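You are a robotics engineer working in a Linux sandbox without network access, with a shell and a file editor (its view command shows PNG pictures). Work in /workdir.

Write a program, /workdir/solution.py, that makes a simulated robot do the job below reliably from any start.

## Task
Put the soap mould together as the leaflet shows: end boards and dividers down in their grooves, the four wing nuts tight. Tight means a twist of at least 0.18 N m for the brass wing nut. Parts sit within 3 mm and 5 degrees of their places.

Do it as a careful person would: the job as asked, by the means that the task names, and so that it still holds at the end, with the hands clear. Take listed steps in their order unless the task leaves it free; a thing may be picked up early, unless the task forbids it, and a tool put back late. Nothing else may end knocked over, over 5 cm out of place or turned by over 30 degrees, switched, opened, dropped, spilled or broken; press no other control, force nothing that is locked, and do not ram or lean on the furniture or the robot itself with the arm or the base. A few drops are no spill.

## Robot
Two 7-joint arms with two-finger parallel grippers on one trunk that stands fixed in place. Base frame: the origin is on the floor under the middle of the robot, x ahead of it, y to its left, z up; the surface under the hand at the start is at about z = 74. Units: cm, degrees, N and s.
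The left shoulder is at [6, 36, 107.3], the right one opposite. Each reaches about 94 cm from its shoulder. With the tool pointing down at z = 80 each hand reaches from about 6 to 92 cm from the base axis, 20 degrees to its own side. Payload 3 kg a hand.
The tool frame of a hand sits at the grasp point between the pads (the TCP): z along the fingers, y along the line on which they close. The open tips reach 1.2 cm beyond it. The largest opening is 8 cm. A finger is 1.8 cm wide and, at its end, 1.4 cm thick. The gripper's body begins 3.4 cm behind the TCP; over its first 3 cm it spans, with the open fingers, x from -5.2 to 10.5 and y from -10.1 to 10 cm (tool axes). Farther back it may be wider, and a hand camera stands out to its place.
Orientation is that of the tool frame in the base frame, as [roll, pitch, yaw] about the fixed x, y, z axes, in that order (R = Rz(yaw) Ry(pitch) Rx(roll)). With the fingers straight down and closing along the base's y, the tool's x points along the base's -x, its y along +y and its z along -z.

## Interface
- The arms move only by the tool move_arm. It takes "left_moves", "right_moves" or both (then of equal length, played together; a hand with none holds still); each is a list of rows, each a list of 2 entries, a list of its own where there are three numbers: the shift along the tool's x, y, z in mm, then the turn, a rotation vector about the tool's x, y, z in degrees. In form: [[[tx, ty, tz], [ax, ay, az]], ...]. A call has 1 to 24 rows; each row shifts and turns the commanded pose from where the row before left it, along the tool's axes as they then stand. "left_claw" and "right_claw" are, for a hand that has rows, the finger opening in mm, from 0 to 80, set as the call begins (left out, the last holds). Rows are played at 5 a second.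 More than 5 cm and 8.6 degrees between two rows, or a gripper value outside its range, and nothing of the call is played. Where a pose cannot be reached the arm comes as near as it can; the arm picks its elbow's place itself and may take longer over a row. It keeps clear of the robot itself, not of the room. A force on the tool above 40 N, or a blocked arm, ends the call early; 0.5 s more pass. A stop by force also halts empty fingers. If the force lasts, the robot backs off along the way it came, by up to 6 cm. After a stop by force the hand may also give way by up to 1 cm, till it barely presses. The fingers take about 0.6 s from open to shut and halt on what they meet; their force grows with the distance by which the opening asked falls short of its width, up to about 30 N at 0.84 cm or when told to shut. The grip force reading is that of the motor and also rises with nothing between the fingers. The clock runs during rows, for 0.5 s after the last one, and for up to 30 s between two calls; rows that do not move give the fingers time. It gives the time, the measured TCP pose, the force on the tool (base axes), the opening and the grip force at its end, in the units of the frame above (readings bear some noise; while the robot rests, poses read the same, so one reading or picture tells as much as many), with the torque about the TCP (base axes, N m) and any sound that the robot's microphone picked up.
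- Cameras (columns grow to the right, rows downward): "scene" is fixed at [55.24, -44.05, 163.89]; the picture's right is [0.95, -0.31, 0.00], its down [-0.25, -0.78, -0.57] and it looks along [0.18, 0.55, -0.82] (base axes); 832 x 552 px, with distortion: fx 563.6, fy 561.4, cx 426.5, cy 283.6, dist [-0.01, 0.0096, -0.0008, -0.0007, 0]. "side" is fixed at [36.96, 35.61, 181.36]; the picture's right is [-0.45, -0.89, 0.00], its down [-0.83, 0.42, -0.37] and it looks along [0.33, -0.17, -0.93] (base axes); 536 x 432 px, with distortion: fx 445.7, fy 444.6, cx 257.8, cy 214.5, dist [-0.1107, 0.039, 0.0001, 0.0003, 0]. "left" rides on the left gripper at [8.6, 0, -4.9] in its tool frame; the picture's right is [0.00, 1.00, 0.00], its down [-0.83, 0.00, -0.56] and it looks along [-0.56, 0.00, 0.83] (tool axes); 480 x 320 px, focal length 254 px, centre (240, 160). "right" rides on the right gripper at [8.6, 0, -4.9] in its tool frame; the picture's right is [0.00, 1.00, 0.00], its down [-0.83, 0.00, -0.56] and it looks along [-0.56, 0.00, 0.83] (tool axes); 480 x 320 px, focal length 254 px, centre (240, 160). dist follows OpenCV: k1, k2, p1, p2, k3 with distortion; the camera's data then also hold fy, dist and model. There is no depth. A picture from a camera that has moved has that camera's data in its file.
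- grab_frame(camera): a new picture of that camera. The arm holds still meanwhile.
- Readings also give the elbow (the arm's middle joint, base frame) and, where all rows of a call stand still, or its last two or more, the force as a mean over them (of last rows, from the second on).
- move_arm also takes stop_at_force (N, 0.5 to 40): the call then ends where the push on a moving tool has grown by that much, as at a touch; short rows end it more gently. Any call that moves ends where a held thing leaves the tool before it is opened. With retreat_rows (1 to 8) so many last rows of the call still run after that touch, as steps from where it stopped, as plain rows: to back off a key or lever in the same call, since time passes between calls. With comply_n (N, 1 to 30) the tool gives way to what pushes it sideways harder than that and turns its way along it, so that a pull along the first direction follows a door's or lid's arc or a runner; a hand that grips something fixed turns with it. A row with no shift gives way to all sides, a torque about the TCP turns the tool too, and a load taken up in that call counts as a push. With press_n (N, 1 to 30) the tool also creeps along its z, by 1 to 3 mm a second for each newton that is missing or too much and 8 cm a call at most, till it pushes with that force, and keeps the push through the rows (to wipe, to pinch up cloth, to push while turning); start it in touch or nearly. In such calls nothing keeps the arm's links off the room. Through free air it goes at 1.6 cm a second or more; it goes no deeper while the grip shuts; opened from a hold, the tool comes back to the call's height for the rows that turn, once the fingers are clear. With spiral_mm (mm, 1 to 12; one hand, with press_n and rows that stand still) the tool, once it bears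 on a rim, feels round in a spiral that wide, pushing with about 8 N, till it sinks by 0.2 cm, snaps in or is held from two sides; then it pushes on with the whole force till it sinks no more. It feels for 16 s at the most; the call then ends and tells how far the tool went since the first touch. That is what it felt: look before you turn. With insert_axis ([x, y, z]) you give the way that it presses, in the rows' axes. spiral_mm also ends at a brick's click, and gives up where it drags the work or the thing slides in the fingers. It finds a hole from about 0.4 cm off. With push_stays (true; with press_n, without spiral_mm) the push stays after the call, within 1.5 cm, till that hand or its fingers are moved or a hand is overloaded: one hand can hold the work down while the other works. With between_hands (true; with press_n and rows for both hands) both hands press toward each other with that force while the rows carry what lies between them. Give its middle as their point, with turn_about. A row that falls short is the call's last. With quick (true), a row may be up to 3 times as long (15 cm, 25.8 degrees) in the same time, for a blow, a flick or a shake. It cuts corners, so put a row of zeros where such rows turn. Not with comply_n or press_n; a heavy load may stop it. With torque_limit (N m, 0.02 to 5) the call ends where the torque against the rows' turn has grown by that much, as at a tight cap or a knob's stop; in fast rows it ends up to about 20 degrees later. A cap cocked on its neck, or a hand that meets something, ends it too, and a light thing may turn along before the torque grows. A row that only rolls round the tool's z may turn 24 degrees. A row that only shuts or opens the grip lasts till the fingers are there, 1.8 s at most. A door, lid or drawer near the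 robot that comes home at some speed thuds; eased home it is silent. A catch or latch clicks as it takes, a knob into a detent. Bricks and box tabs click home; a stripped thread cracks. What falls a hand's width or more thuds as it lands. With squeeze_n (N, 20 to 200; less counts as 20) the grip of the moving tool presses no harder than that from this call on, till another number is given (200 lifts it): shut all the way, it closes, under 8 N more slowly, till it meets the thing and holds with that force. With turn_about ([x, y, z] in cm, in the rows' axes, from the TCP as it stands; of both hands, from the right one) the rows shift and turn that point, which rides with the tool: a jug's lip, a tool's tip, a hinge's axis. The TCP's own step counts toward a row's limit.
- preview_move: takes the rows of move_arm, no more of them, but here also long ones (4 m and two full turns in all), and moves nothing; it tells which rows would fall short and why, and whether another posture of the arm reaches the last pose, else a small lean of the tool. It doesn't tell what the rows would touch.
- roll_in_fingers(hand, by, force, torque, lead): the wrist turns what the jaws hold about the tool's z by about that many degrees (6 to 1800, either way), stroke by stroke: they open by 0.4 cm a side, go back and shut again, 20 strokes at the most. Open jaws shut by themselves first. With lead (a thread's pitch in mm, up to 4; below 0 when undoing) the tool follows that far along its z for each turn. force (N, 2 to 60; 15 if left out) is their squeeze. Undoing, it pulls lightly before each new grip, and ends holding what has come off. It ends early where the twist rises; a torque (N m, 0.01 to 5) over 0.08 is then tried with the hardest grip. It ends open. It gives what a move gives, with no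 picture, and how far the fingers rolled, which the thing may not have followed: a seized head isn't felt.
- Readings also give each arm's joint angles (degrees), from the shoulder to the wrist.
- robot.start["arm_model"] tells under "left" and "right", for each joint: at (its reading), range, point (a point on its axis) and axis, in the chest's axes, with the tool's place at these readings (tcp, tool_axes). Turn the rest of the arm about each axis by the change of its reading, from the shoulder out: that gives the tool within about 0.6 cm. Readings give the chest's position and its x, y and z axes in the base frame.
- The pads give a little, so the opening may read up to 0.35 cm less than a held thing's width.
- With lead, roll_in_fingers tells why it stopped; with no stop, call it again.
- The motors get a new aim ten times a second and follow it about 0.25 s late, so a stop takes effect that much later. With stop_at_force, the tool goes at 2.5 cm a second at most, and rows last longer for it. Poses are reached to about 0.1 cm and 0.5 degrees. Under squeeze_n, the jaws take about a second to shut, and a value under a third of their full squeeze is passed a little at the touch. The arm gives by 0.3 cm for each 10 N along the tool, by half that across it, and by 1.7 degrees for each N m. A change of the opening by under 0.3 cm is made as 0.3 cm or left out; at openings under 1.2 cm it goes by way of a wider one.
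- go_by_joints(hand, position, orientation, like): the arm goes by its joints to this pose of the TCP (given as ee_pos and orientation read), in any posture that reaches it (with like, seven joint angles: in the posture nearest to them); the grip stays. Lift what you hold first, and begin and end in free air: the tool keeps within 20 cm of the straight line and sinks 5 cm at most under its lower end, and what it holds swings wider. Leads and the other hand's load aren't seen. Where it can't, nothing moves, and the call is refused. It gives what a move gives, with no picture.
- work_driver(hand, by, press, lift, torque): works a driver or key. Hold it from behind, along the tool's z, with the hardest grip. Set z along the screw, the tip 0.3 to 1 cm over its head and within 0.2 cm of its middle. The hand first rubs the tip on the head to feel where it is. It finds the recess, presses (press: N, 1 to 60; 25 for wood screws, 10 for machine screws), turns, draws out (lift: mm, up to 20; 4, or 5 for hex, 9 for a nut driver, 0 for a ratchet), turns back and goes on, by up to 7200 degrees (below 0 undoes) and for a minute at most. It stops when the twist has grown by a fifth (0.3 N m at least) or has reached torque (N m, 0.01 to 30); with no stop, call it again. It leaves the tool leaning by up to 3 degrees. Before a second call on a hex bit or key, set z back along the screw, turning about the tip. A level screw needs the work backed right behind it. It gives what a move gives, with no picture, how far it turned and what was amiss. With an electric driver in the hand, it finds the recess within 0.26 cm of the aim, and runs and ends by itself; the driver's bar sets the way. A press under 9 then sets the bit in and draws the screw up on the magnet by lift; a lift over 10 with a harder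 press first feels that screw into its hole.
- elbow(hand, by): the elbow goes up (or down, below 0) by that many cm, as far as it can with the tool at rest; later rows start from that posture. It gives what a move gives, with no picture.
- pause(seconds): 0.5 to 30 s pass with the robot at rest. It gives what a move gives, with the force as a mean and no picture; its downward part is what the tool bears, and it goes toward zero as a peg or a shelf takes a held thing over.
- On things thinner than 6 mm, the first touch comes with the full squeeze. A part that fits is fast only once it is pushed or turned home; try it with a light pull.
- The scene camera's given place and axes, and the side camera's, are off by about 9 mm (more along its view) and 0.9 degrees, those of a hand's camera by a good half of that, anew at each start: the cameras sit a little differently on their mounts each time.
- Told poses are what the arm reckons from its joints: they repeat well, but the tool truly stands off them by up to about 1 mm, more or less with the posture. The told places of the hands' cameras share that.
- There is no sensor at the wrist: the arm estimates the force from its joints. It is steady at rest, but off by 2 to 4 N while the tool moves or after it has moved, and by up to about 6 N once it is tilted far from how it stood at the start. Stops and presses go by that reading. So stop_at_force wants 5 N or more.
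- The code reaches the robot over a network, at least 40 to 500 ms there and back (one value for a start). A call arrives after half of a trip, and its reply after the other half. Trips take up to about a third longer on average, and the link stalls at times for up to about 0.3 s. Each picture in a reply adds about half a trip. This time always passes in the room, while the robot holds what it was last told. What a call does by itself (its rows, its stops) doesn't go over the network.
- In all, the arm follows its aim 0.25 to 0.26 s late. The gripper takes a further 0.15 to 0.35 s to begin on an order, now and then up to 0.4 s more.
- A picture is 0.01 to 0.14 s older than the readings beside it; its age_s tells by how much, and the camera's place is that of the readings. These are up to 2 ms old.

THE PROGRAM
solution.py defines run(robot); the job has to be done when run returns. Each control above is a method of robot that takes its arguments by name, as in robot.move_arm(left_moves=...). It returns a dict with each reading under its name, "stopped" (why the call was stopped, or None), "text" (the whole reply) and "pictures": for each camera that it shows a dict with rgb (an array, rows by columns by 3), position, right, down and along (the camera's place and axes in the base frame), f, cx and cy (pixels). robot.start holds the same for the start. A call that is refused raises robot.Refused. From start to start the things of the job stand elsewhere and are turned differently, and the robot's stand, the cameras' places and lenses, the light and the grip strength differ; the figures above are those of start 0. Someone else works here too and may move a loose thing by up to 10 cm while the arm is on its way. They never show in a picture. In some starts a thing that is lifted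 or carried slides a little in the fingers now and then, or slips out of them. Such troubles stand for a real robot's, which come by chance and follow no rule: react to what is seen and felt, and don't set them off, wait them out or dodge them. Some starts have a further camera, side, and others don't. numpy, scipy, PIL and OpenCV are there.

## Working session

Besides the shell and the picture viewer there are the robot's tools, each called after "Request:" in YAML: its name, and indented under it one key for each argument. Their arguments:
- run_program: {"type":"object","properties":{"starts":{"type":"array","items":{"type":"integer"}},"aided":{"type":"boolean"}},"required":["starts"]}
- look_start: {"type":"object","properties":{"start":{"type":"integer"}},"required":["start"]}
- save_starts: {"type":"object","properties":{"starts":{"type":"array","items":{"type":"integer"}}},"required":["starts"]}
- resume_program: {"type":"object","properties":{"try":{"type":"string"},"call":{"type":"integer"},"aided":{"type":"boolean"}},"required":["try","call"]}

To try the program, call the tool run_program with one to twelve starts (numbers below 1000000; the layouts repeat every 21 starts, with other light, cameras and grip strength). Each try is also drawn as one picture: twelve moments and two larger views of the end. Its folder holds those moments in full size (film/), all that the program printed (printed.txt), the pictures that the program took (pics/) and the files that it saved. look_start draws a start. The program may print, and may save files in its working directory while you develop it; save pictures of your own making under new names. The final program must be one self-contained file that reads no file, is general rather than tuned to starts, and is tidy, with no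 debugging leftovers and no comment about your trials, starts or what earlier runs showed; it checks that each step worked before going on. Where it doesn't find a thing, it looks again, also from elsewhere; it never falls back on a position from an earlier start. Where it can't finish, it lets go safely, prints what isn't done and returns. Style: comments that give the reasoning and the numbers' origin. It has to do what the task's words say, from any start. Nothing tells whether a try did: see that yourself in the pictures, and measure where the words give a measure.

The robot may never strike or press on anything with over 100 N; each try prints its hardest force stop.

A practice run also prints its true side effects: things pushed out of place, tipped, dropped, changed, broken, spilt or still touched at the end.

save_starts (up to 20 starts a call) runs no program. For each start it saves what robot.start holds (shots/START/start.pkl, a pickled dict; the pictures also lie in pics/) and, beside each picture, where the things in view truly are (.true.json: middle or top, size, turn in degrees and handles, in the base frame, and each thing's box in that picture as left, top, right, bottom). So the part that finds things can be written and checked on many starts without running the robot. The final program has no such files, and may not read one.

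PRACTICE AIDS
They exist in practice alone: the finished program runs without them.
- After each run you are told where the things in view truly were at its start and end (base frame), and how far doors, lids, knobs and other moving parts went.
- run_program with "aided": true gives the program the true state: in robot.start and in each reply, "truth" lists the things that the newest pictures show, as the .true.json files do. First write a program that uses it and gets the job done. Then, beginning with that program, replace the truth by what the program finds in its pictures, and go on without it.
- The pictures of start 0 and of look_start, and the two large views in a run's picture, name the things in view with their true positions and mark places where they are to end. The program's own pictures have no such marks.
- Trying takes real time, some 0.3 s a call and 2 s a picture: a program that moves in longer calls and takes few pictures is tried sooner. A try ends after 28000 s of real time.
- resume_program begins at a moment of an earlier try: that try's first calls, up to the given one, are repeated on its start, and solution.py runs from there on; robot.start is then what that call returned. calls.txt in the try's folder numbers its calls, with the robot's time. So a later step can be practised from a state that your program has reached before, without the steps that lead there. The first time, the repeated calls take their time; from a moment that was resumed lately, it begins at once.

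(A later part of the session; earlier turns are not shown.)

```bash
cd /workdir; cat > /tmp/list.py <<'E'
import json,glob,pickle,sys
for s in range(21):
    d=pickle.load(open(f'shots/{s}/start.pkl','rb'))
    th={}
    for f in glob.glob(f'shots/{s}/pics/*.true.json'):
        for t in json.load(open(f))['things']:
            th[(t['name'],tuple(t['centre']))]=t
    print('==',s,list(d['pictures']),d['left_ee_pos'],d['right_ee_pos'],d['chest position'])
    seen=set()
    for k,t in sorted(th.items()):
        if t['name'] in('mould divider','end board'):
            if t['name'] in seen: continue
            seen.add(t['name'])
            n=sum(1 for kk in th if kk[0]==t['name'])
            print('  ',n,t['name'],t['size'],t['foot_top_z']); continue
        print('  ',t['name'][:14],t['centre'],t['size'],t['yaw'],t['tilt'])
E
python3 /tmp/list.py
```

```text
== 0 ['scene', 'right', 'left', 'side'] [46.38, 30.94, 105.5] [55.54, -13.63, 103.86] [-0.01, 0.01, 107.29]
   brass wing nut [67.0, 55.1, 74.6] [3.8, 1.6, 2.1] 113.0 114
   brass wing nut [76.8, 34.1, 74.6] [3.8, 1.6, 2.1] -100.0 114
   brass wing nut [83.1, 39.7, 74.6] [3.8, 1.6, 2.1] -178.0 114
   brass wing nut [91.5, 13.3, 74.6] [3.8, 1.6, 2.1] 28.0 114
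   2 end board [1.0, 7.8, 5.2] [74.8, 80.0]
   mould base [69.6, 13.1, 77.8] [30.0, 13.2, 7.7] -40.0 0
   4 mould divider [0.4, 7.8, 7.0] [74.8, 81.8]
   mould side [71.6, 65.2, 76.6] [28.8, 2.4, 5.2] -174.0 0
   mould side [75.0, 48.7, 76.6] [28.8, 2.4, 5.2] 3.0 0
   slotted block [72.7, -18.5, 75.2] [24.0, 9.0, 2.4] -63.0 0
== 1 ['scene', 'right', 'left', 'side'] [57.61, 14.84, 102.41] [55.96, -30.07, 107.97] [0.01, 0.01, 107.29]
   brass wing nut [71.7, 48.2, 74.6] [3.8, 1.6, 2.1] -135.0 114
   brass wing nut [76.8, 33.9, 74.6] [3.8, 1.6, 2.1] 170.0 114
   brass wing nut [77.1, 5.7, 74.6] [3.8, 1.6, 2.1] -179.0 114
   brass wing nut [78.8, -4.2, 74.6] [3.8, 1.6, 2.1] -51.0 114
   2 end board [1.0, 7.8, 5.2] [74.8, 80.0]
   mould base [62.2, 2.6, 77.8] [30.0, 13.2, 7.7] 96.0 0
   4 mould divider [0.4, 7.8, 7.0] [74.8, 81.8]
   mould side [73.0, 27.6, 76.6] [28.8, 2.4, 5.2] -4.0 0
   mould side [80.7, 41.4, 76.6] [28.8, 2.4, 5.2] -3.0 0
   slotted block [82.4, -30.0, 75.2] [24.0, 9.0, 2.4] -105.0 0
== 2 ['scene', 'right', 'left', 'side'] [55.98, 34.24, 105.25] [40.69, -59.61, 101.32] [-0.0, -0.0, 107.3]
   brass wing nut [70.9, 64.9, 74.6] [3.8, 1.6, 2.1] 38.0 114
   brass wing nut [73.2, 33.1, 74.6] [3.8, 1.6, 2.1] 50.0 114
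   brass wing nut [77.6, 1.4, 74.6] [3.8, 1.6, 2.1] -114.0 114
   brass wing nut [79.4, 30.0, 74.6] [3.8, 1.6, 2.1] -164.0 114
   2 end board [1.0, 7.8, 5.2] [74.8, 80.0]
   mould base [68.7, 16.4, 77.8] [30.0, 13.2, 7.7] 9.0 0
   4 mould divider [0.4, 7.8, 7.0] [74.8, 81.8]
   mould side [70.5, 42.9, 76.6] [28.8, 2.4, 5.2] 174.0 0
   mould side [79.3, 53.6, 76.6] [28.8, 2.4, 5.2] -1.0 0
== 3 ['scene', 'right', 'left', 'side'] [52.02, 11.81, 107.83] [51.57, -21.69, 103.47] [-0.01, -0.0, 107.29]
   brass wing nut [68.9, 10.3, 74.6] [3.8, 1.6, 2.1] -98.0 114
   brass wing nut [78.4, 11.8, 74.6] [3.8, 1.6, 2.1] -46.0 114
   brass wing nut [89.3, 14.8, 74.6] [3.8, 1.6, 2.1] 136.0 114
   brass wing nut [91.8, 27.0, 74.6] [3.8, 1.6, 2.1] 160.0 114
   2 end board [1.0, 7.8, 5.2] [74.8, 80.0]
   mould base [77.4, -6.5, 77.8] [30.0, 13.2, 7.7] 27.0 0
   4 mould divider [0.4, 7.8, 7.0] [74.8, 81.8]
   mould side [72.4, 26.5, 76.6] [28.8, 2.4, 5.2] 3.0 0
   mould side [74.1, 34.0, 76.6] [28.8, 2.4, 5.2] -8.0 0
   slotted block [74.3, -33.9, 75.2] [24.0, 9.0, 2.4] -121.0 0
== 4 ['scene', 'right', 'left', 'side'] [60.39, 31.41, 103.01] [51.01, -20.91, 108.88] [-0.0, 0.0, 107.29]
   brass wing nut [64.0, 28.2, 74.6] [3.8, 1.6, 2.1] -29.0 114
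   brass wing nut [68.5, 55.2, 74.6] [3.8, 1.6, 2.1] -14.0 114
   brass wing nut [75.2, 22.8, 74.6] [3.8, 1.6, 2.1] 120.0 114
   brass wing nut [86.0, 31.4, 74.6] [3.8, 1.6, 2.1] 131.0 114
   2 end board [1.0, 7.8, 5.2] [74.8, 80.0]
   mould base [75.2, 5.7, 77.8] [30.0, 13.2, 7.7] 15.0 0
   4 mould divider [0.4, 7.8, 7.0] [74.8, 81.8]
   mould side [70.1, 41.2, 76.6] [28.8, 2.4, 5.2] 2.0 0
   mould side [72.4, 46.7, 76.6] [28.8, 2.4, 5.2] -2.0 0
   slotted block [74.7, -19.5, 75.2] [24.0, 9.0, 2.4] -115.0 0
== 5 ['scene', 'right', 'left', 'side'] [52.07, 21.04, 100.43] [61.26, -24.59, 101.45] [0.0, -0.01, 107.31]
   brass wing nut [60.6, 21.9, 74.6] [3.8, 1.6, 2.1] 161.0 114
   brass wing nut [68.0, 24.5, 74.6] [3.8, 1.6, 2.1] -2.0 114
   brass wing nut [75.4, 22.8, 74.6] [3.8, 1.6, 2.1] 70.0 114
   brass wing nut [88.2, 18.3, 74.6] [3.8, 1.6, 2.1] 90.0 114
   2 end board [1.0, 7.8, 5.2] [74.8, 80.0]
   mould base [78.8, 3.8, 77.8] [30.0, 13.2, 7.7] 17.0 0
   4 mould divider [0.4, 7.8, 7.0] [74.8, 81.8]
   mould side [74.9, 45.0, 76.6] [28.8, 2.4, 5.2] -161.0 0
   mould side [88.8, 34.5, 76.6] [28.8, 2.4, 5.2] -173.0 0
   slotted block [73.4, -34.0, 75.2] [24.0, 9.0, 2.4] -122.0 0
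== 6 ['scene', 'right', 'left', 'side'] [61.66, 32.37, 107.27] [53.03, -16.04, 108.01] [0.0, 0.02, 107.31]
   brass wing nut [68.6, 46.3, 74.6] [3.8, 1.6, 2.1] -47.0 114
   brass wing nut [72.9, 26.1, 74.6] [3.8, 1.6, 2.1] 92.0 114
   brass wing nut [77.5, -4.7, 74.6] [3.8, 1.6, 2.1] 23.0 114
   brass wing nut [82.0, 62.1, 74.6] [3.8, 1.6, 2.1] 65.0 114
   2 end board [1.0, 7.8, 5.2] [74.8, 80.0]
   mould base [85.4, 9.0, 77.8] [30.0, 13.2, 7.7] -4.0 0
   4 mould divider [0.4, 7.8, 7.0] [74.8, 81.8]
   mould side [73.5, 52.5, 76.6] [28.8, 2.4, 5.2] 180.0 0
   mould side [82.1, 37.8, 76.6] [28.8, 2.4, 5.2] -169.0 0
   slotted block [79.0, -21.8, 75.2] [24.0, 9.0, 2.4] -67.0 0
== 7 ['scene', 'right', 'left', 'side'] [54.4, 22.66, 99.79] [58.21, -18.22, 100.32] [0.01, 0.02, 107.32]
   brass wing nut [71.4, 25.5, 74.6] [3.8, 1.6, 2.1] 0.0 114
   brass wing nut [76.8, 28.5, 74.6] [3.8, 1.6, 2.1] -141.0 114
   brass wing nut [87.2, 26.7, 74.6] [3.8, 1.6, 2.1] -94.0 114
   brass wing nut [90.4, 14.4, 74.6] [3.8, 1.6, 2.1] -149.0 114
   2 end board [1.0, 7.8, 5.2] [74.8, 80.0]
   mould base [73.0, 7.9, 77.8] [30.0, 13.2, 7.7] 92.0 0
   4 mould divider [0.4, 7.8, 7.0] [74.8, 81.8]
   mould side [77.6, 55.5, 76.6] [28.8, 2.4, 5.2] 149.0 0
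   mould side [78.0, 37.0, 76.6] [28.8, 2.4, 5.2] 8.0 0
   slotted block [66.6, -26.6, 75.2] [24.0, 9.0, 2.4] -89.0 0
== 8 ['scene', 'right', 'left', 'side'] [51.78, 26.67, 100.58] [51.51, -17.71, 107.92] [0.0, -0.01, 107.3]
   brass wing nut [62.1, 16.7, 74.6] [3.8, 1.6, 2.1] -58.0 114
   brass wing nut [66.0, 23.4, 74.6] [3.8, 1.6, 2.1] -3.0 114
   brass wing nut [77.3, 34.9, 74.6] [3.8, 1.6, 2.1] 149.0 114
   brass wing nut [77.3, 51.3, 74.6] [3.8, 1.6, 2.1] 8.0 114
   2 end board [1.0, 7.8, 5.2] [74.8, 80.0]
   mould base [89.0, 12.7, 77.8] [30.0, 13.2, 7.7] 94.0 0
   4 mould divider [0.4, 7.8, 7.0] [74.8, 81.8]
   mould side [72.5, 57.9, 76.6] [28.8, 2.4, 5.2] 8.0 0
   mould side [76.3, 43.8, 76.6] [28.8, 2.4, 5.2] 11.0 0
== 9 ['scene', 'right', 'left', 'side'] [49.07, 22.57, 105.28] [48.6, -16.9, 107.32] [-0.01, -0.01, 107.3]
   brass wing nut [61.2, 21.5, 74.6] [3.8, 1.6, 2.1] -76.0 114
   brass wing nut [67.8, -4.8, 74.6] [3.8, 1.6, 2.1] 46.0 114
   brass wing nut [71.4, 49.3, 74.6] [3.8, 1.6, 2.1] -167.0 114
   brass wing nut [84.0, 22.6, 74.6] [3.8, 1.6, 2.1] 100.0 114
   2 end board [1.0, 7.8, 5.2] [74.8, 80.0]
   mould base [81.7, 8.3, 77.8] [30.0, 13.2, 7.7] -176.0 0
   4 mould divider [0.4, 7.8, 7.0] [74.8, 81.8]
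   mould side [71.4, 43.8, 76.6] [28.8, 2.4, 5.2] 2.0 0
   mould side [81.0, 36.8, 76.6] [28.8, 2.4, 5.2] -2.0 0
== 10 ['scene', 'right', 'left', 'side'] [56.28, 30.87, 102.85] [62.0, -13.87, 105.83] [0.02, -0.01, 107.29]
   brass wing nut [61.3, 26.1, 74.6] [3.8, 1.6, 2.1] 23.0 114
   brass wing nut [76.2, 40.1, 74.6] [3.8, 1.6, 2.1] 110.0 114
   brass wing nut [83.6, 32.9, 74.6] [3.8, 1.6, 2.1] -4.0 114
   brass wing nut [90.9, 25.0, 74.6] [3.8, 1.6, 2.1] 40.0 114
   2 end board [1.0, 7.8, 5.2] [74.8, 80.0]
   mould base [76.8, 13.6, 77.8] [30.0, 13.2, 7.7] -92.0 0
   4 mould divider [0.4, 7.8, 7.0] [74.8, 81.8]
   mould side [65.1, 66.3, 76.6] [28.8, 2.4, 5.2] -111.0 0
   mould side [71.9, 48.0, 76.6] [28.8, 2.4, 5.2] -1.0 0
   slotted block [79.4, -18.8, 75.2] [24.0, 9.0, 2.4] -93.0 0
== 11 ['scene', 'right', 'left', 'side'] [63.24, 22.78, 107.57] [58.9, -27.53, 103.1] [-0.01, 0.01, 107.3]
   brass wing nut [58.8, 5.3, 74.6] [3.8, 1.6, 2.1] -176.0 114
   brass wing nut [75.5, 22.0, 74.6] [3.8, 1.6, 2.1] -40.0 114
   brass wing nut [87.4, -5.0, 74.6] [3.8, 1.6, 2.1] -9.0 114
   brass wing nut [89.0, 22.6, 74.6] [3.8, 1.6, 2.1] 174.0 114
   2 end board [1.0, 7.8, 5.2] [74.8, 80.0]
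   mould base [75.0, 1.0, 77.8] [30.0, 13.2, 7.7] -90.0 0
   4 mould divider [0.4, 7.8, 7.0] [74.8, 81.8]
   mould side [72.4, 44.6, 76.6] [28.8, 2.4, 5.2] 179.0 0
   mould side [75.6, 30.9, 76.6] [28.8, 2.4, 5.2] 3.0 0
   slotted block [82.1, -29.2, 75.2] [24.0, 9.0, 2.4] -81.0 0
== 12 ['scene', 'right', 'left', 'side'] [57.72, 27.63, 104.28] [56.95, -16.45, 105.41] [-0.0, -0.01, 107.31]
   brass wing nut [71.9, 18.2, 74.6] [3.8, 1.6, 2.1] -64.0 114
   brass wing nut [77.2, 18.7, 74.6] [3.8, 1.6, 2.1] -78.0 114
   brass wing nut [82.9, 20.5, 74.6] [3.8, 1.6, 2.1] 139.0 114
   brass wing nut [83.3, 29.1, 74.6] [3.8, 1.6, 2.1] -79.0 114
   2 end board [1.0, 7.8, 5.2] [74.8, 80.0]
   mould base [77.4, 4.0, 77.8] [30.0, 13.2, 7.7] -166.0 0
   4 mould divider [0.4, 7.8, 7.0] [74.8, 81.8]
   mould side [69.4, 52.3, 76.6] [28.8, 2.4, 5.2] 41.0 0
   mould side [74.6, 37.7, 76.6] [28.8, 2.4, 5.2] -5.0 0
   slotted block [66.9, -21.4, 75.2] [24.0, 9.0, 2.4] -86.0 0
== 13 ['scene', 'right', 'left', 'side'] [64.9, 21.85, 105.36] [34.64, -66.69, 103.75] [0.01, 0.0, 107.31]
   brass wing nut [64.2, 20.9, 74.6] [3.8, 1.6, 2.1] 153.0 114
   brass wing nut [69.6, 10.0, 74.6] [3.8, 1.6, 2.1] 134.0 114
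   brass wing nut [79.4, 28.8, 74.6] [3.8, 1.6, 2.1] 155.0 114
   brass wing nut [89.4, 7.3, 74.6] [3.8, 1.6, 2.1] -116.0 114
   2 end board [1.0, 7.8, 5.2] [74.8, 80.0]
   mould base [73.0, -4.9, 77.8] [30.0, 13.2, 7.7] 174.0 0
   4 mould divider [0.4, 7.8, 7.0] [74.8, 81.8]
   mould side [70.0, 43.5, 76.6] [28.8, 2.4, 5.2] 180.0 0
   mould side [74.0, 34.5, 76.6] [28.8, 2.4, 5.2] 0.0 0
== 14 ['scene', 'right', 'left', 'side'] [64.56, 22.95, 108.12] [37.34, -63.91, 101.38] [0.01, -0.01, 107.3]
   brass wing nut [66.0, 25.3, 74.6] [3.8, 1.6, 2.1] 174.0 114
   brass wing nut [79.6, 19.9, 74.6] [3.8, 1.6, 2.1] 179.0 114
   brass wing nut [84.6, 27.2, 74.6] [3.8, 1.6, 2.1] 91.0 114
   brass wing nut [89.9, 31.6, 74.6] [3.8, 1.6, 2.1] 3.0 114
   2 end board [1.0, 7.8, 5.2] [74.8, 80.0]
   mould base [76.7, 3.2, 77.8] [30.0, 13.2, 7.7] -179.0 0
   4 mould divider [0.4, 7.8, 7.0] [74.8, 81.8]
   mould side [64.3, 42.7, 76.6] [28.8, 2.4, 5.2] 92.0 0
   mould side [91.3, 43.3, 76.6] [28.8, 2.4, 5.2] 21.0 0
== 15 ['scene', 'right', 'left', 'side'] [59.67, 21.8, 107.89] [53.58, -19.27, 105.55] [-0.0, 0.01, 107.3]
   brass wing nut [64.5, 35.7, 74.6] [3.8, 1.6, 2.1] 163.0 114
   brass wing nut [71.3, 28.4, 74.6] [3.8, 1.6, 2.1] 39.0 114
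   brass wing nut [76.9, 22.1, 74.6] [3.8, 1.6, 2.1] -149.0 114
   brass wing nut [89.5, 28.8, 74.6] [3.8, 1.6, 2.1] -134.0 114
   2 end board [1.0, 7.8, 5.2] [74.8, 80.0]
   mould base [73.8, 2.2, 77.8] [30.0, 13.2, 7.7] -31.0 0
   4 mould divider [0.4, 7.8, 7.0] [74.8, 81.8]
   mould side [64.5, 53.7, 76.6] [28.8, 2.4, 5.2] -135.0 0
   mould side [74.0, 39.5, 76.6] [28.8, 2.4, 5.2] 0.0 0
   slotted block [72.2, -30.5, 75.2] [24.0, 9.0, 2.4] -74.0 0
== 16 ['scene', 'right', 'left', 'side'] [45.92, 26.35, 106.29] [65.65, -19.55, 102.32] [-0.02, 0.0, 107.29]
   brass wing nut [61.7, 16.5, 74.6] [3.8, 1.6, 2.1] 55.0 114
   brass wing nut [79.4, 24.3, 74.6] [3.8, 1.6, 2.1] 99.0 114
   brass wing nut [82.2, 47.9, 74.6] [3.8, 1.6, 2.1] -75.0 114
   brass wing nut [84.6, 16.3, 74.6] [3.8, 1.6, 2.1] 62.0 114
   2 end board [1.0, 7.8, 5.2] [74.8, 80.0]
   mould base [76.2, 2.7, 77.8] [30.0, 13.2, 7.7] 10.0 0
   4 mould divider [0.4, 7.8, 7.0] [74.8, 81.8]
   mould side [74.0, 42.5, 76.6] [28.8, 2.4, 5.2] 0.0 0
   mould side [84.6, 34.7, 76.6] [28.8, 2.4, 5.2] -13.0 0
   slotted block [65.2, -23.0, 75.2] [24.0, 9.0, 2.4] -66.0 0
== 17 ['scene', 'right', 'left', 'side'] [56.64, 14.97, 102.65] [49.82, -29.89, 108.91] [0.01, -0.01, 107.3]
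   brass wing nut [59.3, -1.1, 74.6] [3.8, 1.6, 2.1] -69.0 114
   brass wing nut [62.7, 17.9, 74.6] [3.8, 1.6, 2.1] -69.0 114
   brass wing nut [85.5, 3.8, 74.6] [3.8, 1.6, 2.1] -84.0 114
   brass wing nut [87.2, -5.8, 74.6] [3.8, 1.6, 2.1] 89.0 114
   2 end board [1.0, 7.8, 5.2] [74.8, 80.0]
   mould base [75.0, -4.5, 77.8] [30.0, 13.2, 7.7] -90.0 0
   4 mould divider [0.4, 7.8, 7.0] [74.8, 81.8]
   mould side [72.6, 35.3, 76.6] [28.8, 2.4, 5.2] -20.0 0
   mould side [82.6, 24.4, 76.6] [28.8, 2.4, 5.2] 175.0 0
   slotted block [67.8, -38.0, 75.2] [24.0, 9.0, 2.4] -117.0 0
== 18 ['scene', 'right', 'left', 'side'] [48.2, 22.68, 106.74] [62.96, -19.02, 105.13] [0.02, 0.01, 107.29]
   brass wing nut [56.7, 41.5, 74.6] [3.8, 1.6, 2.1] -81.0 114
   brass wing nut [66.2, 26.7, 74.6] [3.8, 1.6, 2.1] 162.0 114
   brass wing nut [72.3, 21.1, 74.6] [3.8, 1.6, 2.1] 66.0 114
   brass wing nut [82.4, 36.6, 74.6] [3.8, 1.6, 2.1] 174.0 114
   2 end board [1.0, 7.8, 5.2] [74.8, 80.0]
   mould base [70.5, 8.5, 77.8] [30.0, 13.2, 7.7] -172.0 0
   4 mould divider [0.4, 7.8, 7.0] [74.8, 81.8]
   mould side [71.2, 51.9, 76.6] [28.8, 2.4, 5.2] -5.0 0
   mould side [82.2, 67.1, 76.6] [28.8, 2.4, 5.2] -134.0 0
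   slotted block [83.6, -18.1, 75.2] [24.0, 9.0, 2.4] -80.0 0
== 19 ['scene', 'right', 'left', 'side'] [59.64, 28.21, 107.44] [63.61, -17.4, 104.08] [0.0, -0.01, 107.3]
   brass wing nut [70.8, 46.8, 74.6] [3.8, 1.6, 2.1] -76.0 114
   brass wing nut [80.5, 19.8, 74.6] [3.8, 1.6, 2.1] -178.0 114
   brass wing nut [83.6, 2.6, 74.6] [3.8, 1.6, 2.1] 14.0 114
   brass wing nut [89.9, 51.3, 74.6] [3.8, 1.6, 2.1] -135.0 114
   2 end board [1.0, 7.8, 5.2] [74.8, 80.0]
   mould base [63.1, 6.2, 77.8] [30.0, 13.2, 7.7] -80.0 0
   4 mould divider [0.4, 7.8, 7.0] [74.8, 81.8]
   mould side [68.1, 54.2, 76.6] [28.8, 2.4, 5.2] 3.0 0
   mould side [85.3, 62.9, 76.6] [28.8, 2.4, 5.2] 11.0 0
   slotted block [80.7, -21.2, 75.2] [24.0, 9.0, 2.4] -91.0 0
== 20 ['scene', 'right', 'left', 'side'] [63.23, 26.31, 101.56] [59.99, -30.96, 103.71] [-0.0, -0.01, 107.31]
   brass wing nut [79.8, 28.3, 74.6] [3.8, 1.6, 2.1] 35.0 114
   brass wing nut [84.0, 16.8, 74.6] [3.8, 1.6, 2.1] 160.0 114
   brass wing nut [88.0, 8.2, 74.6] [3.8, 1.6, 2.1] -41.0 114
   brass wing nut [88.0, 25.4, 74.6] [3.8, 1.6, 2.1] -31.0 114
   2 end board [1.0, 7.8, 5.2] [74.8, 80.0]
   mould base [73.9, -5.5, 77.8] [30.0, 13.2, 7.7] 6.0 0
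   4 mould divider [0.4, 7.8, 7.0] [74.8, 81.8]
   mould side [71.2, 51.2, 76.6] [28.8, 2.4, 5.2] -104.0 0
   mould side [75.5, 34.1, 76.6] [28.8, 2.4, 5.2] 0.0 0
   slotted block [70.0, -34.2, 75.2] [24.0, 9.0, 2.4] -92.0 0
```

```bash
cd /workdir; cat > /tmp/m.py <<'E'
from PIL import Image,ImageDraw
import sys
def sheet(files,cols,w,h,out):
    rows=(len(files)+cols-1)//cols
    S=Image.new('RGB',(cols*w,rows*h))
    for i,f in enumerate(files):
        im=Image.open(f).convert('RGB'); im.thumbnail((w,h),Image.LANCZOS)
        ImageDraw.Draw(im).text((3,3),f,fill=(255,255,0))
        S.paste(im,((i%cols)*w,(i//cols)*h))
    S.save(out)
sheet([f'shots/{s}/pics/000_scene.png' for s in range(1,10)],3,660,440,'/tmp/s1.png')
sheet([f'shots/{s}/pics/000_scene.png' for s in range(10,21)],3,660,440,'/tmp/s2.png')
E
python3 /tmp/m.py
```

```text
(no output)
```

View /tmp/s1.png

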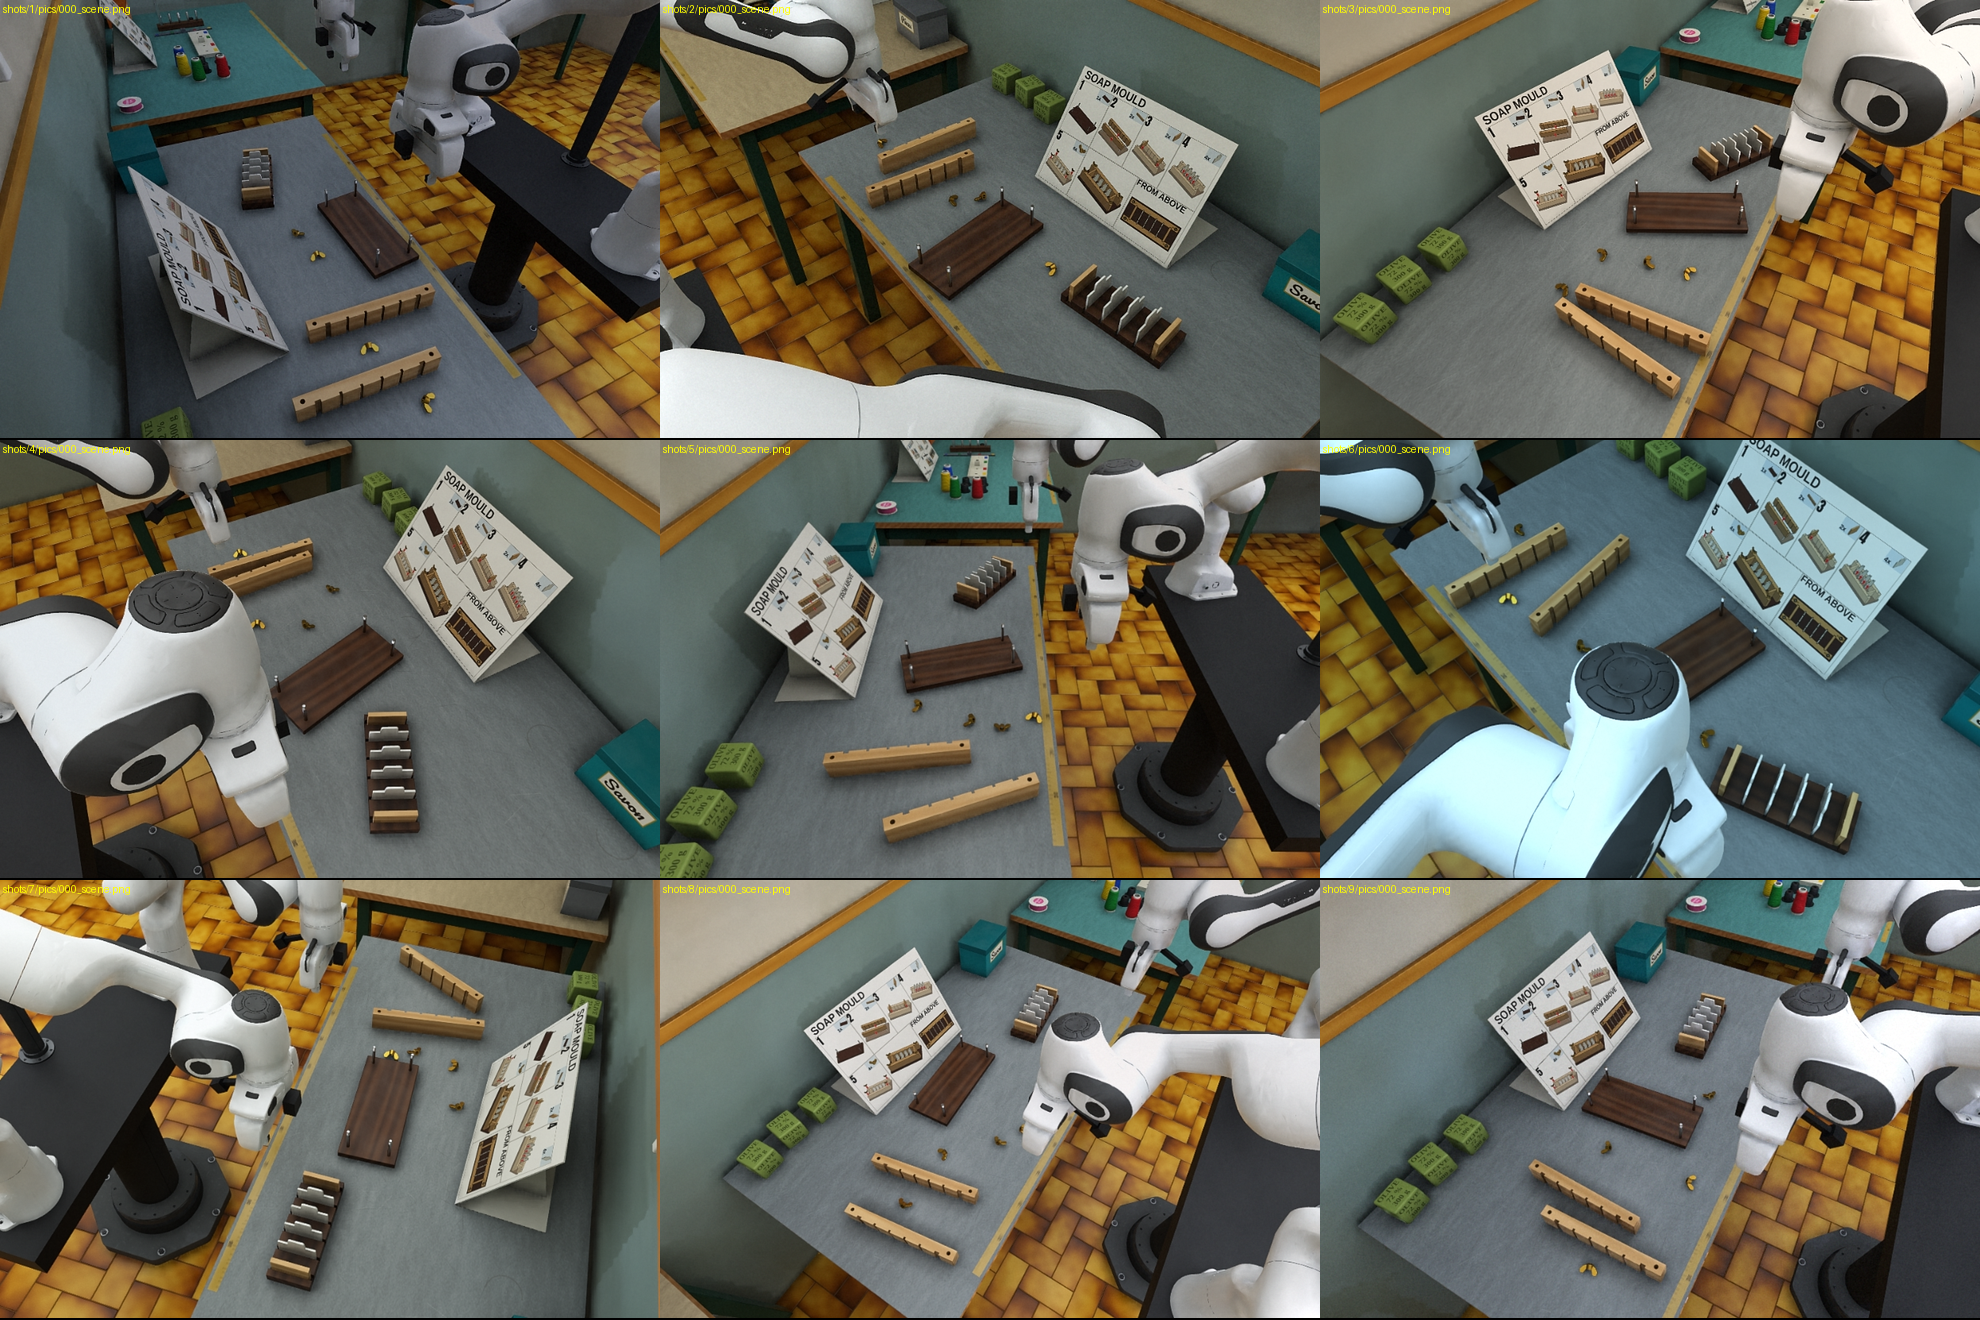

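View /tmp/s2.png

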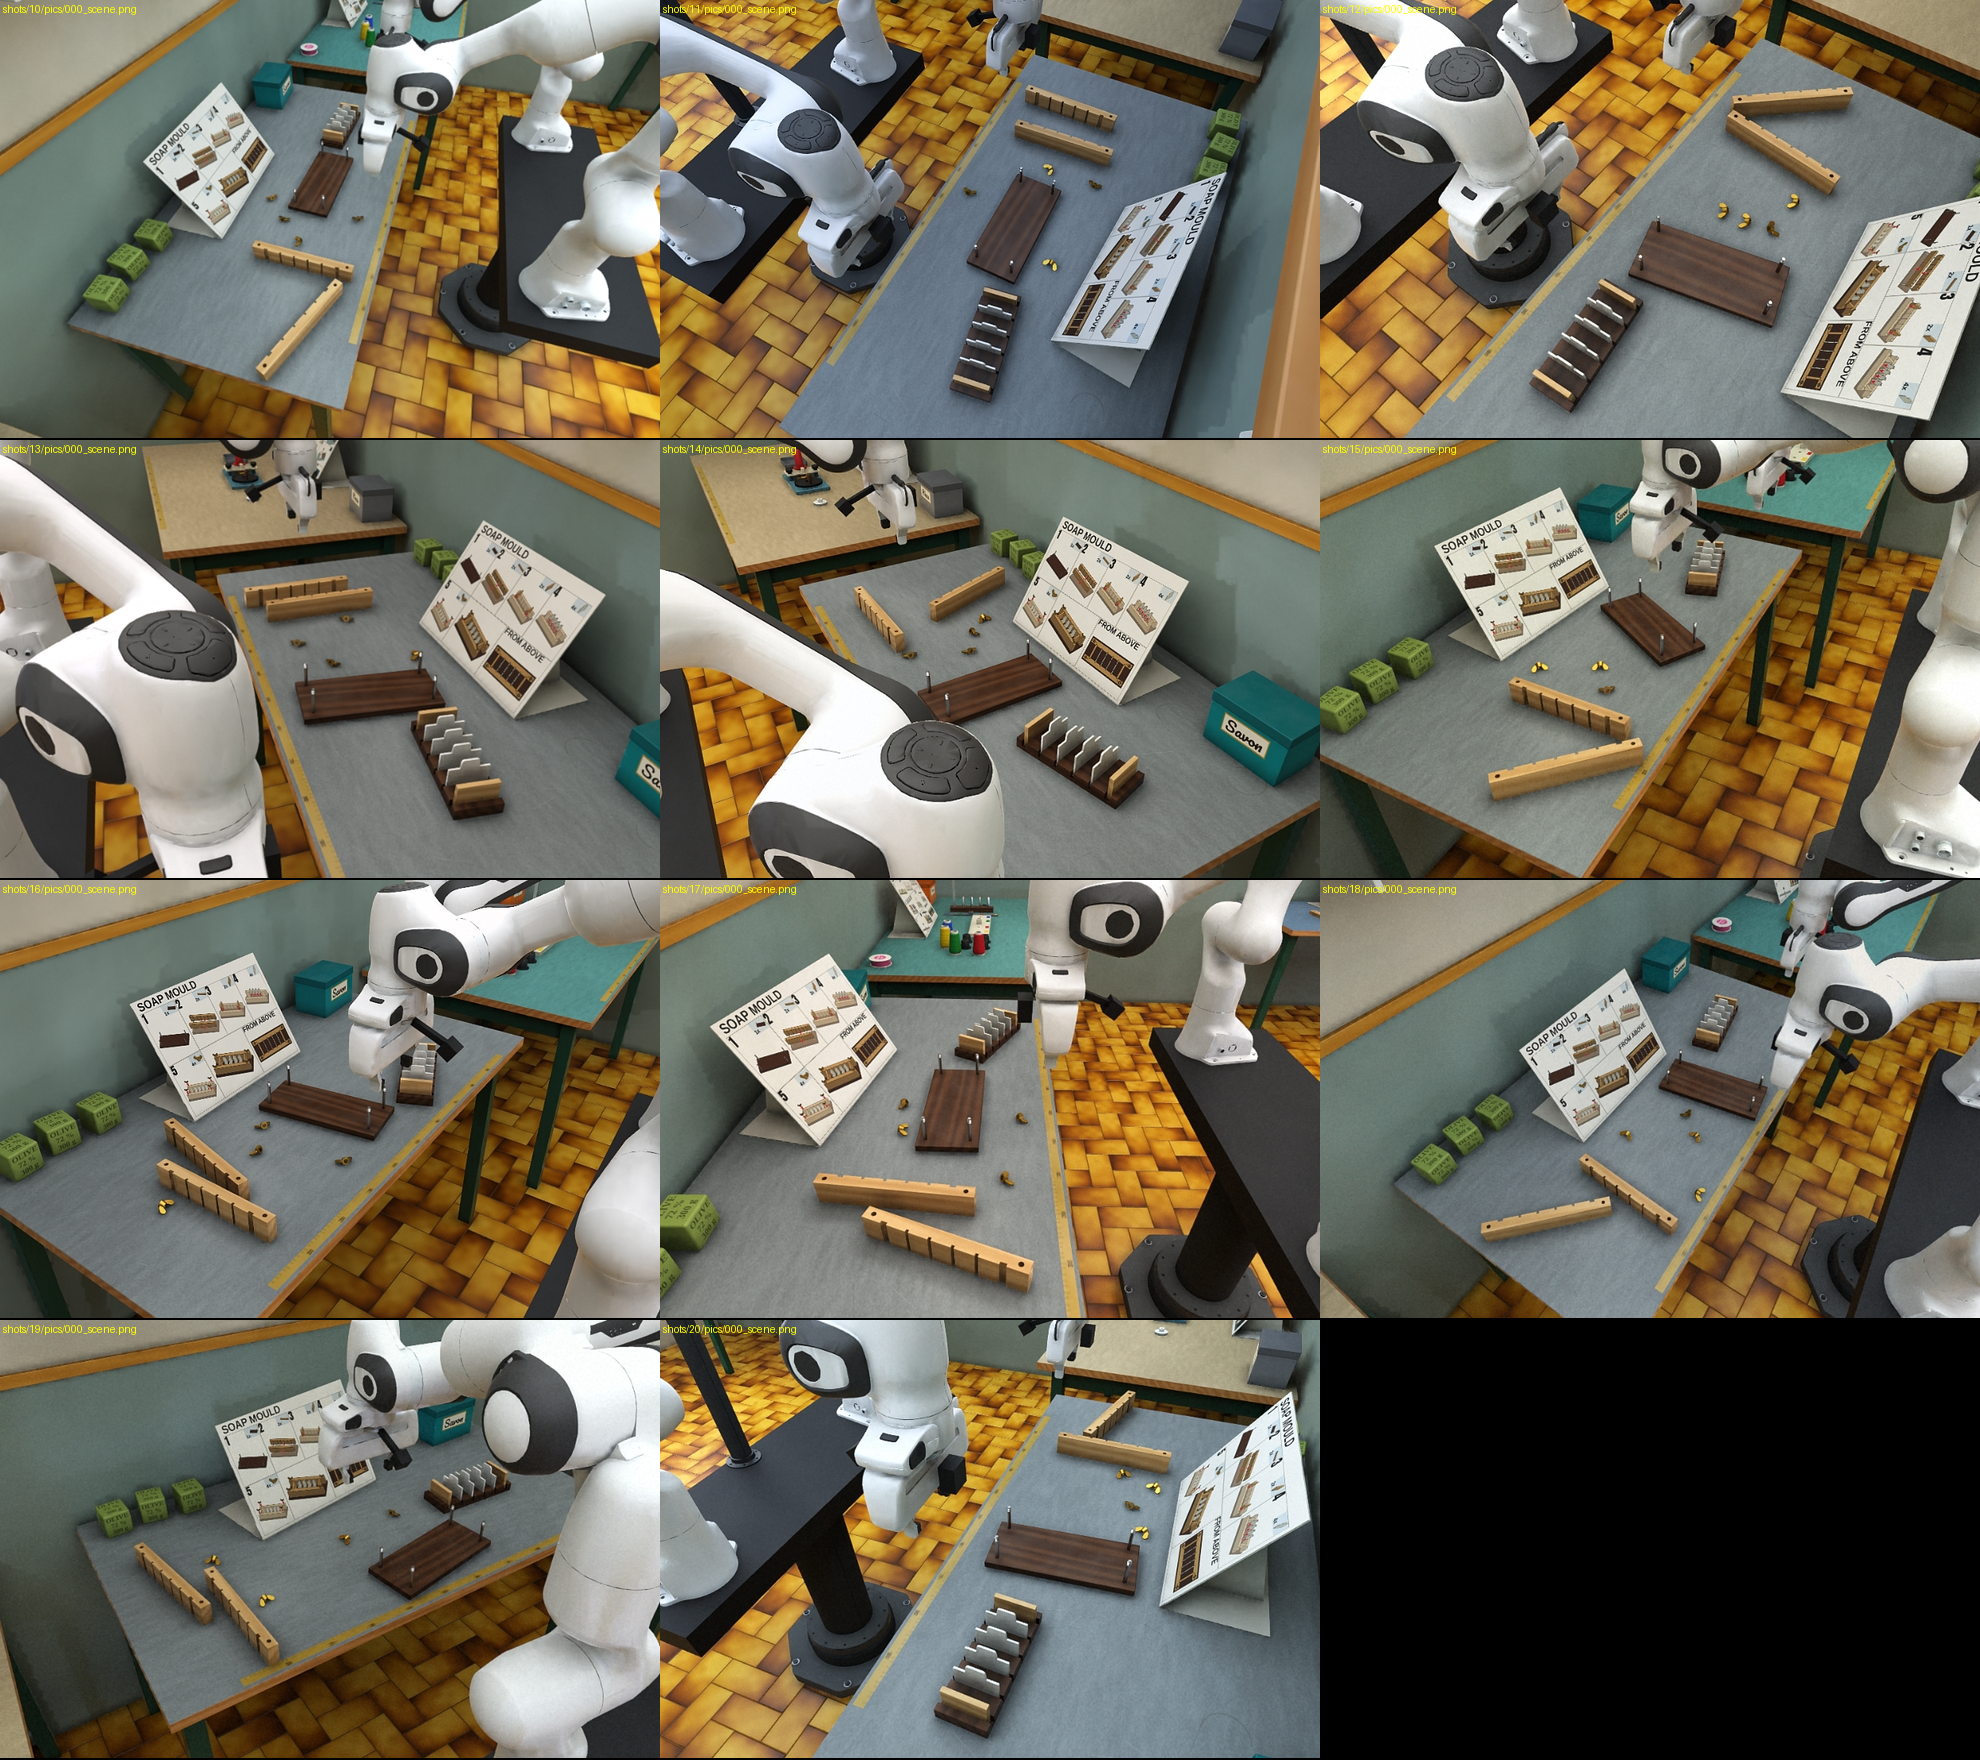

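```bash
mkdir -p /workdir/dev; cd /workdir; cat > dev/mini.py <<'E'
import time, json
import numpy as np
from scipy.spatial.transform import Rotation as Rot

def Rz(a): return Rot.from_euler('z',a,degrees=True).as_matrix()
def Ry(a): return Rot.from_euler('y',a,degrees=True).as_matrix()
def Rx(a): return Rot.from_euler('x',a,degrees=True).as_matrix()
DOWN=np.diag([-1.,1.,-1.])
def down(yaw=0,tilt=0,roll=0): return Rz(yaw)@DOWN@Ry(tilt)@Rx(roll)
class R:
    def __init__(s,robot):
        s.r=robot; s.last=robot.start
    def pose(s,h):
        return np.array(s.last[h+'_ee_pos'],float), Rot.from_euler('xyz',s.last[h+'_orientation'],degrees=True).as_matrix()
    def call(s,name,**k):
        t=time.time()
        s.last=getattr(s.r,name)(**k)
        s.dt=time.time()-t
        return s.last
    def rows(s,p0,R0,p1,R1,step=4.0,ang=8.0):
        rv=Rot.from_matrix(R0.T@R1).as_rotvec(degrees=True)
        n=int(max(1,np.ceil(np.linalg.norm(p1-p0)/step),np.ceil(np.linalg.norm(rv)/ang)))
        out=[];Rc=R0
        for i in range(n):
            out.append([list(map(float,Rc.T@(p1-p0)/n*10)),list(map(float,rv/n))])
            Rc=Rc@Rot.from_rotvec(rv/n,degrees=True).as_matrix()
        return out
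    def go(s,h,p,Rm=None,step=4.0,ang=8.0,claw=None,**k):
        p0,R0=s.pose(h)
        if Rm is None: Rm=R0
        rows=s.rows(p0,R0,np.array(p,float),Rm,step,ang)
        for i in range(0,len(rows),24):
            kw=dict(k); kw[h+'_moves']=rows[i:i+24]
            if claw is not None: kw[h+'_claw']=claw
            s.call('move_arm',**kw)
            if s.last['stopped']: break
        p1,R1=s.pose(h)
        print(h,'go',np.round(p,2),'err',np.round(p1-p,2),np.round(Rot.from_matrix(Rm.T@R1).as_rotvec(degrees=True),1),'F',s.last[h+'_contact_force'],'open',s.last[h+'_opening'],'stop',s.last['stopped'],'t',s.last['clock'],'dt %.1f'%s.dt,list(s.last.get('pictures',{})))
        return s.last
    def claw(s,h,mm,n=4,**k):
        kw=dict(k); kw[h+'_moves']=[[[0,0,0],[0,0,0]]]*n; kw[h+'_claw']=mm
        s.call('move_arm',**kw)
        print(h,'claw',mm,s.last[h+'_opening'],s.last[h+'_finger_force'],s.last[h+'_contact_force'])
    def look(s,h,target,yaw,dist,elev=56,**k):
        # camera looks at target from dist, elevation elev
        Rm=down(yaw,56-elev)
        cam=np.array(target)-dist*(Rm@np.array([-.5625,0,.8268]))
        s.go(h,cam-Rm@np.array([8.6,0,-4.9]),Rm,**k)
E
cat > dev/e1.py <<'E'
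def run(robot):
    r=R(robot)
    print([a for a in dir(robot) if not a.startswith('_')])
    r.go('left',[70,34,90],down(0))
    print(r.last['text']); print(r.last.keys()); print(r.last.get('truth'))
    r.look('left',[76.8,34.1,74.6],0,11,70)
    x=r.call('grab_frame',camera='left'); print(x['text'],x.keys(),r.dt)
    r.look('left',[76.8,34.1,74.6],-45,11,56)
    r.call('grab_frame',camera='left')
    r.look('left',[76.8,34.1,74.6],-100,11,56)
    r.call('grab_frame',camera='left')
    r.go('left',[70,34,92],down(0))
    r.look('left',[62,18,81.7],0,11,56)
    r.call('grab_frame',camera='left')
    r.go('left',[70,34,92],down(0))
    r.look('left',[64,48,79.2],0,11,56)
    r.call('grab_frame',camera='left')
    r.look('right',[70,-13,81],27,13,56)
    r.call('grab_frame',camera='right')
    r.claw('right',0)
    r.call('grab_frame',camera='right')
    print(robot.preview_move(left_moves=[[[-300,0,0],[0,0,0]]])['text'])
E
cat dev/mini.py dev/e1.py > solution.py
```

```text
(no output)
```

Request:
run_program:
  starts: [0]
  aided: true

```text
start 0: the program crashed; ended at 4 s after 3 calls; force stops 0; side effects: none; picture: runs/003_start0/film.png
truly, at the start (base frame, cm): mould base middle [69.6, 13.1, 77.8], turned -40.0 degrees; mould side middle [75.0, 48.7, 76.6], turned 3.0 degrees; mould side middle [71.6, 65.2, 76.6], turned -174.0 degrees; end board middle [68.3, -9.6, 77.4], turned -63.0 degrees; mould divider middle [70.0, -13.2, 78.3], turned -63.0 degrees; mould divider middle [71.8, -16.8, 78.3], turned -63.0 degrees; mould divider middle [73.6, -20.3, 78.3], turned -63.0 degrees; mould divider middle [75.4, -23.9, 78.3], turned -63.0 degrees; end board middle [77.2, -27.5, 77.4], turned -63.0 degrees; brass wing nut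 middle [83.1, 39.7, 74.6], turned -178.0 degrees; brass wing nut middle [67.0, 55.1, 74.6], turned 113.0 degrees; brass wing nut middle [76.8, 34.1, 74.6], turned -100.0 degrees; brass wing nut middle [91.5, 13.3, 74.6], turned 28.0 degrees; slotted block middle [72.7, -18.5, 75.2], turned -63.0 degrees
truly, at the end (base frame, cm): mould base middle [69.6, 13.1, 77.8], turned -40.0 degrees; mould side middle [75.0, 48.7, 76.6], turned 3.0 degrees; mould side middle [71.6, 65.2, 76.6], turned -174.0 degrees; end board middle [68.3, -9.6, 77.4], turned -63.0 degrees; mould divider middle [70.0, -13.2, 78.3], turned -63.0 degrees; mould divider middle [71.8, -16.8, 78.3], turned -63.0 degrees; mould divider middle [73.6, -20.3, 78.3], turned -63.0 degrees; mould divider middle [75.4, -23.9, 78.3], turned -63.0 degrees; end board middle [77.2, -27.5, 77.4], turned -63.0 degrees; brass wing nut middle [83.1, 39.7, 74.6], turned -178.0 degrees; brass wing nut middle [67.0, 55.1, 74.6], turned 113.0 degrees; brass wing nut middle [76.8, 34.1, 74.6], turned -100.0 degrees; brass wing nut middle [91.5, 13.3, 74.6], turned 28.0 degrees; slotted block middle [72.7, -18.5, 75.2], turned -63.0 degrees; leaflet middle [109.5, 7.1, 87.3], turned -92.0 degrees; curing soap middle [116.0, 52.0, 77.3], turned -88.0 degrees
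tre': [68.3, -9.6, 77.4], 'size': [1.0, 7.8, 5.2], 'yaw': -63.0, 'tilt': 0, 'foot_top_z': [74.8, 80.0]}, {'name': 'mould divider', 'centre': [70.0, -13.2, 78.3], 'size': [0.4, 7.8, 7.0], 'yaw': -63.0, 'tilt': 0, 'foot_top_z': [74.8, 81.8]}, {'name': 'mould divider', 'centre': [71.8, -16.8, 78.3], 'size': [0.4, 7.8, 7.0], 'yaw': -63.0, 'tilt': 0, 'foot_top_z': [74.8, 81.8]}, {'name': 'mould divider', 'centre': [73.6, -20.3, 78.3], 'size': [0.4, 7.8, 7.0], 'yaw': -63.0, 'tilt': 0, 'foot_top_z': [74.8, 81.8]}, {'name': 'mould divider', 'centre': [75.4, -23.9, 78.3], 'size': [0.4, 7.8, 7.0], 'yaw': -63.0, 'tilt': 0, 'foot_top_z': [74.8, 81.8]}, {'name': 'end board', 'centre': [77.2, -27.5, 77.4], 'size': [1.0, 7.8, 5.2], 'yaw': -63.0, 'tilt': 0, 'foot_top_z': [74.8, 80.0]}, {'name': 'brass wing nut', 'centre': [83.1, 39.7, 74.6], 'size': [3.8, 1.6, 2.1], 'yaw': -178.0, 'tilt': 114, 'foot_top_z': [73.5, 75.8]}, {'name': 'brass wing nut', 'centre': [67.0, 55.1, 74.6], 'size': [3.8, 1.6, 2.1], 'yaw': 113.0, 'tilt': 114, 'foot_top_z': [73.5, 75.8]}, {'name': 'brass wing nut', 'centre': [76.8, 34.1, 74.6], 'size': [3.8, 1.6, 2.1], 'yaw': -100.0, 'tilt': 114, 'foot_top_z': [73.5, 75.8]}, {'name': 'brass wing nut', 'centre': [91.5, 13.3, 74.6], 'size': [3.8, 1.6, 2.1], 'yaw': 28.0, 'tilt': 114, 'foot_top_z': [73.5, 75.8]}, {'name': 'slotted block', 'centre': [72.7, -18.5, 75.2], 'size': [24.0, 9.0, 2.4], 'yaw': -63.0, 'tilt': 0, 'foot_top_z': [74.0, 76.4]}]
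left go [78.13 34.1  79.25] err [0.04 0.   0.09] [ 0.1  0.1 -0. ] F [-1.2, -0.2, -1.9] open 7.99 stop None t 3.7 dt 0.8 []
taken dict_keys(['stopped', 'text', 'taken', 'truth', 'pictures']) 0.32291293144226074
Traceback (most recent call last):
  File "solution.py", line 56, in run
    r.look('left',[76.8,34.1,74.6],-45,11,56)
    ~~~~~~^^^^^^^^^^^^^^^^^^^^^^^^^^^^^^^^^^^
  File "solution.py", line 48, in look
    s.go(h,cam-Rm@np.array([8.6,0,-4.9]),Rm,**k)
    ~~~~^^^^^^^^^^^^^^^^^^^^^^^^^^^^^^^^^^^^^^^^
  File "solution.py", line 29, in go
    p0,R0=s.pose(h)
          ~~~~~~^^^
  File "solution.py", line 14, in pose
    return np.array(s.last[h+'_ee_pos'],float), Rot.from_euler('xyz',s.last[h+'_orientation'],degrees=True).as_matrix()
                    ~~~~~~^^^^^^^^^^^^^
KeyError: 'left_ee_pos'
```

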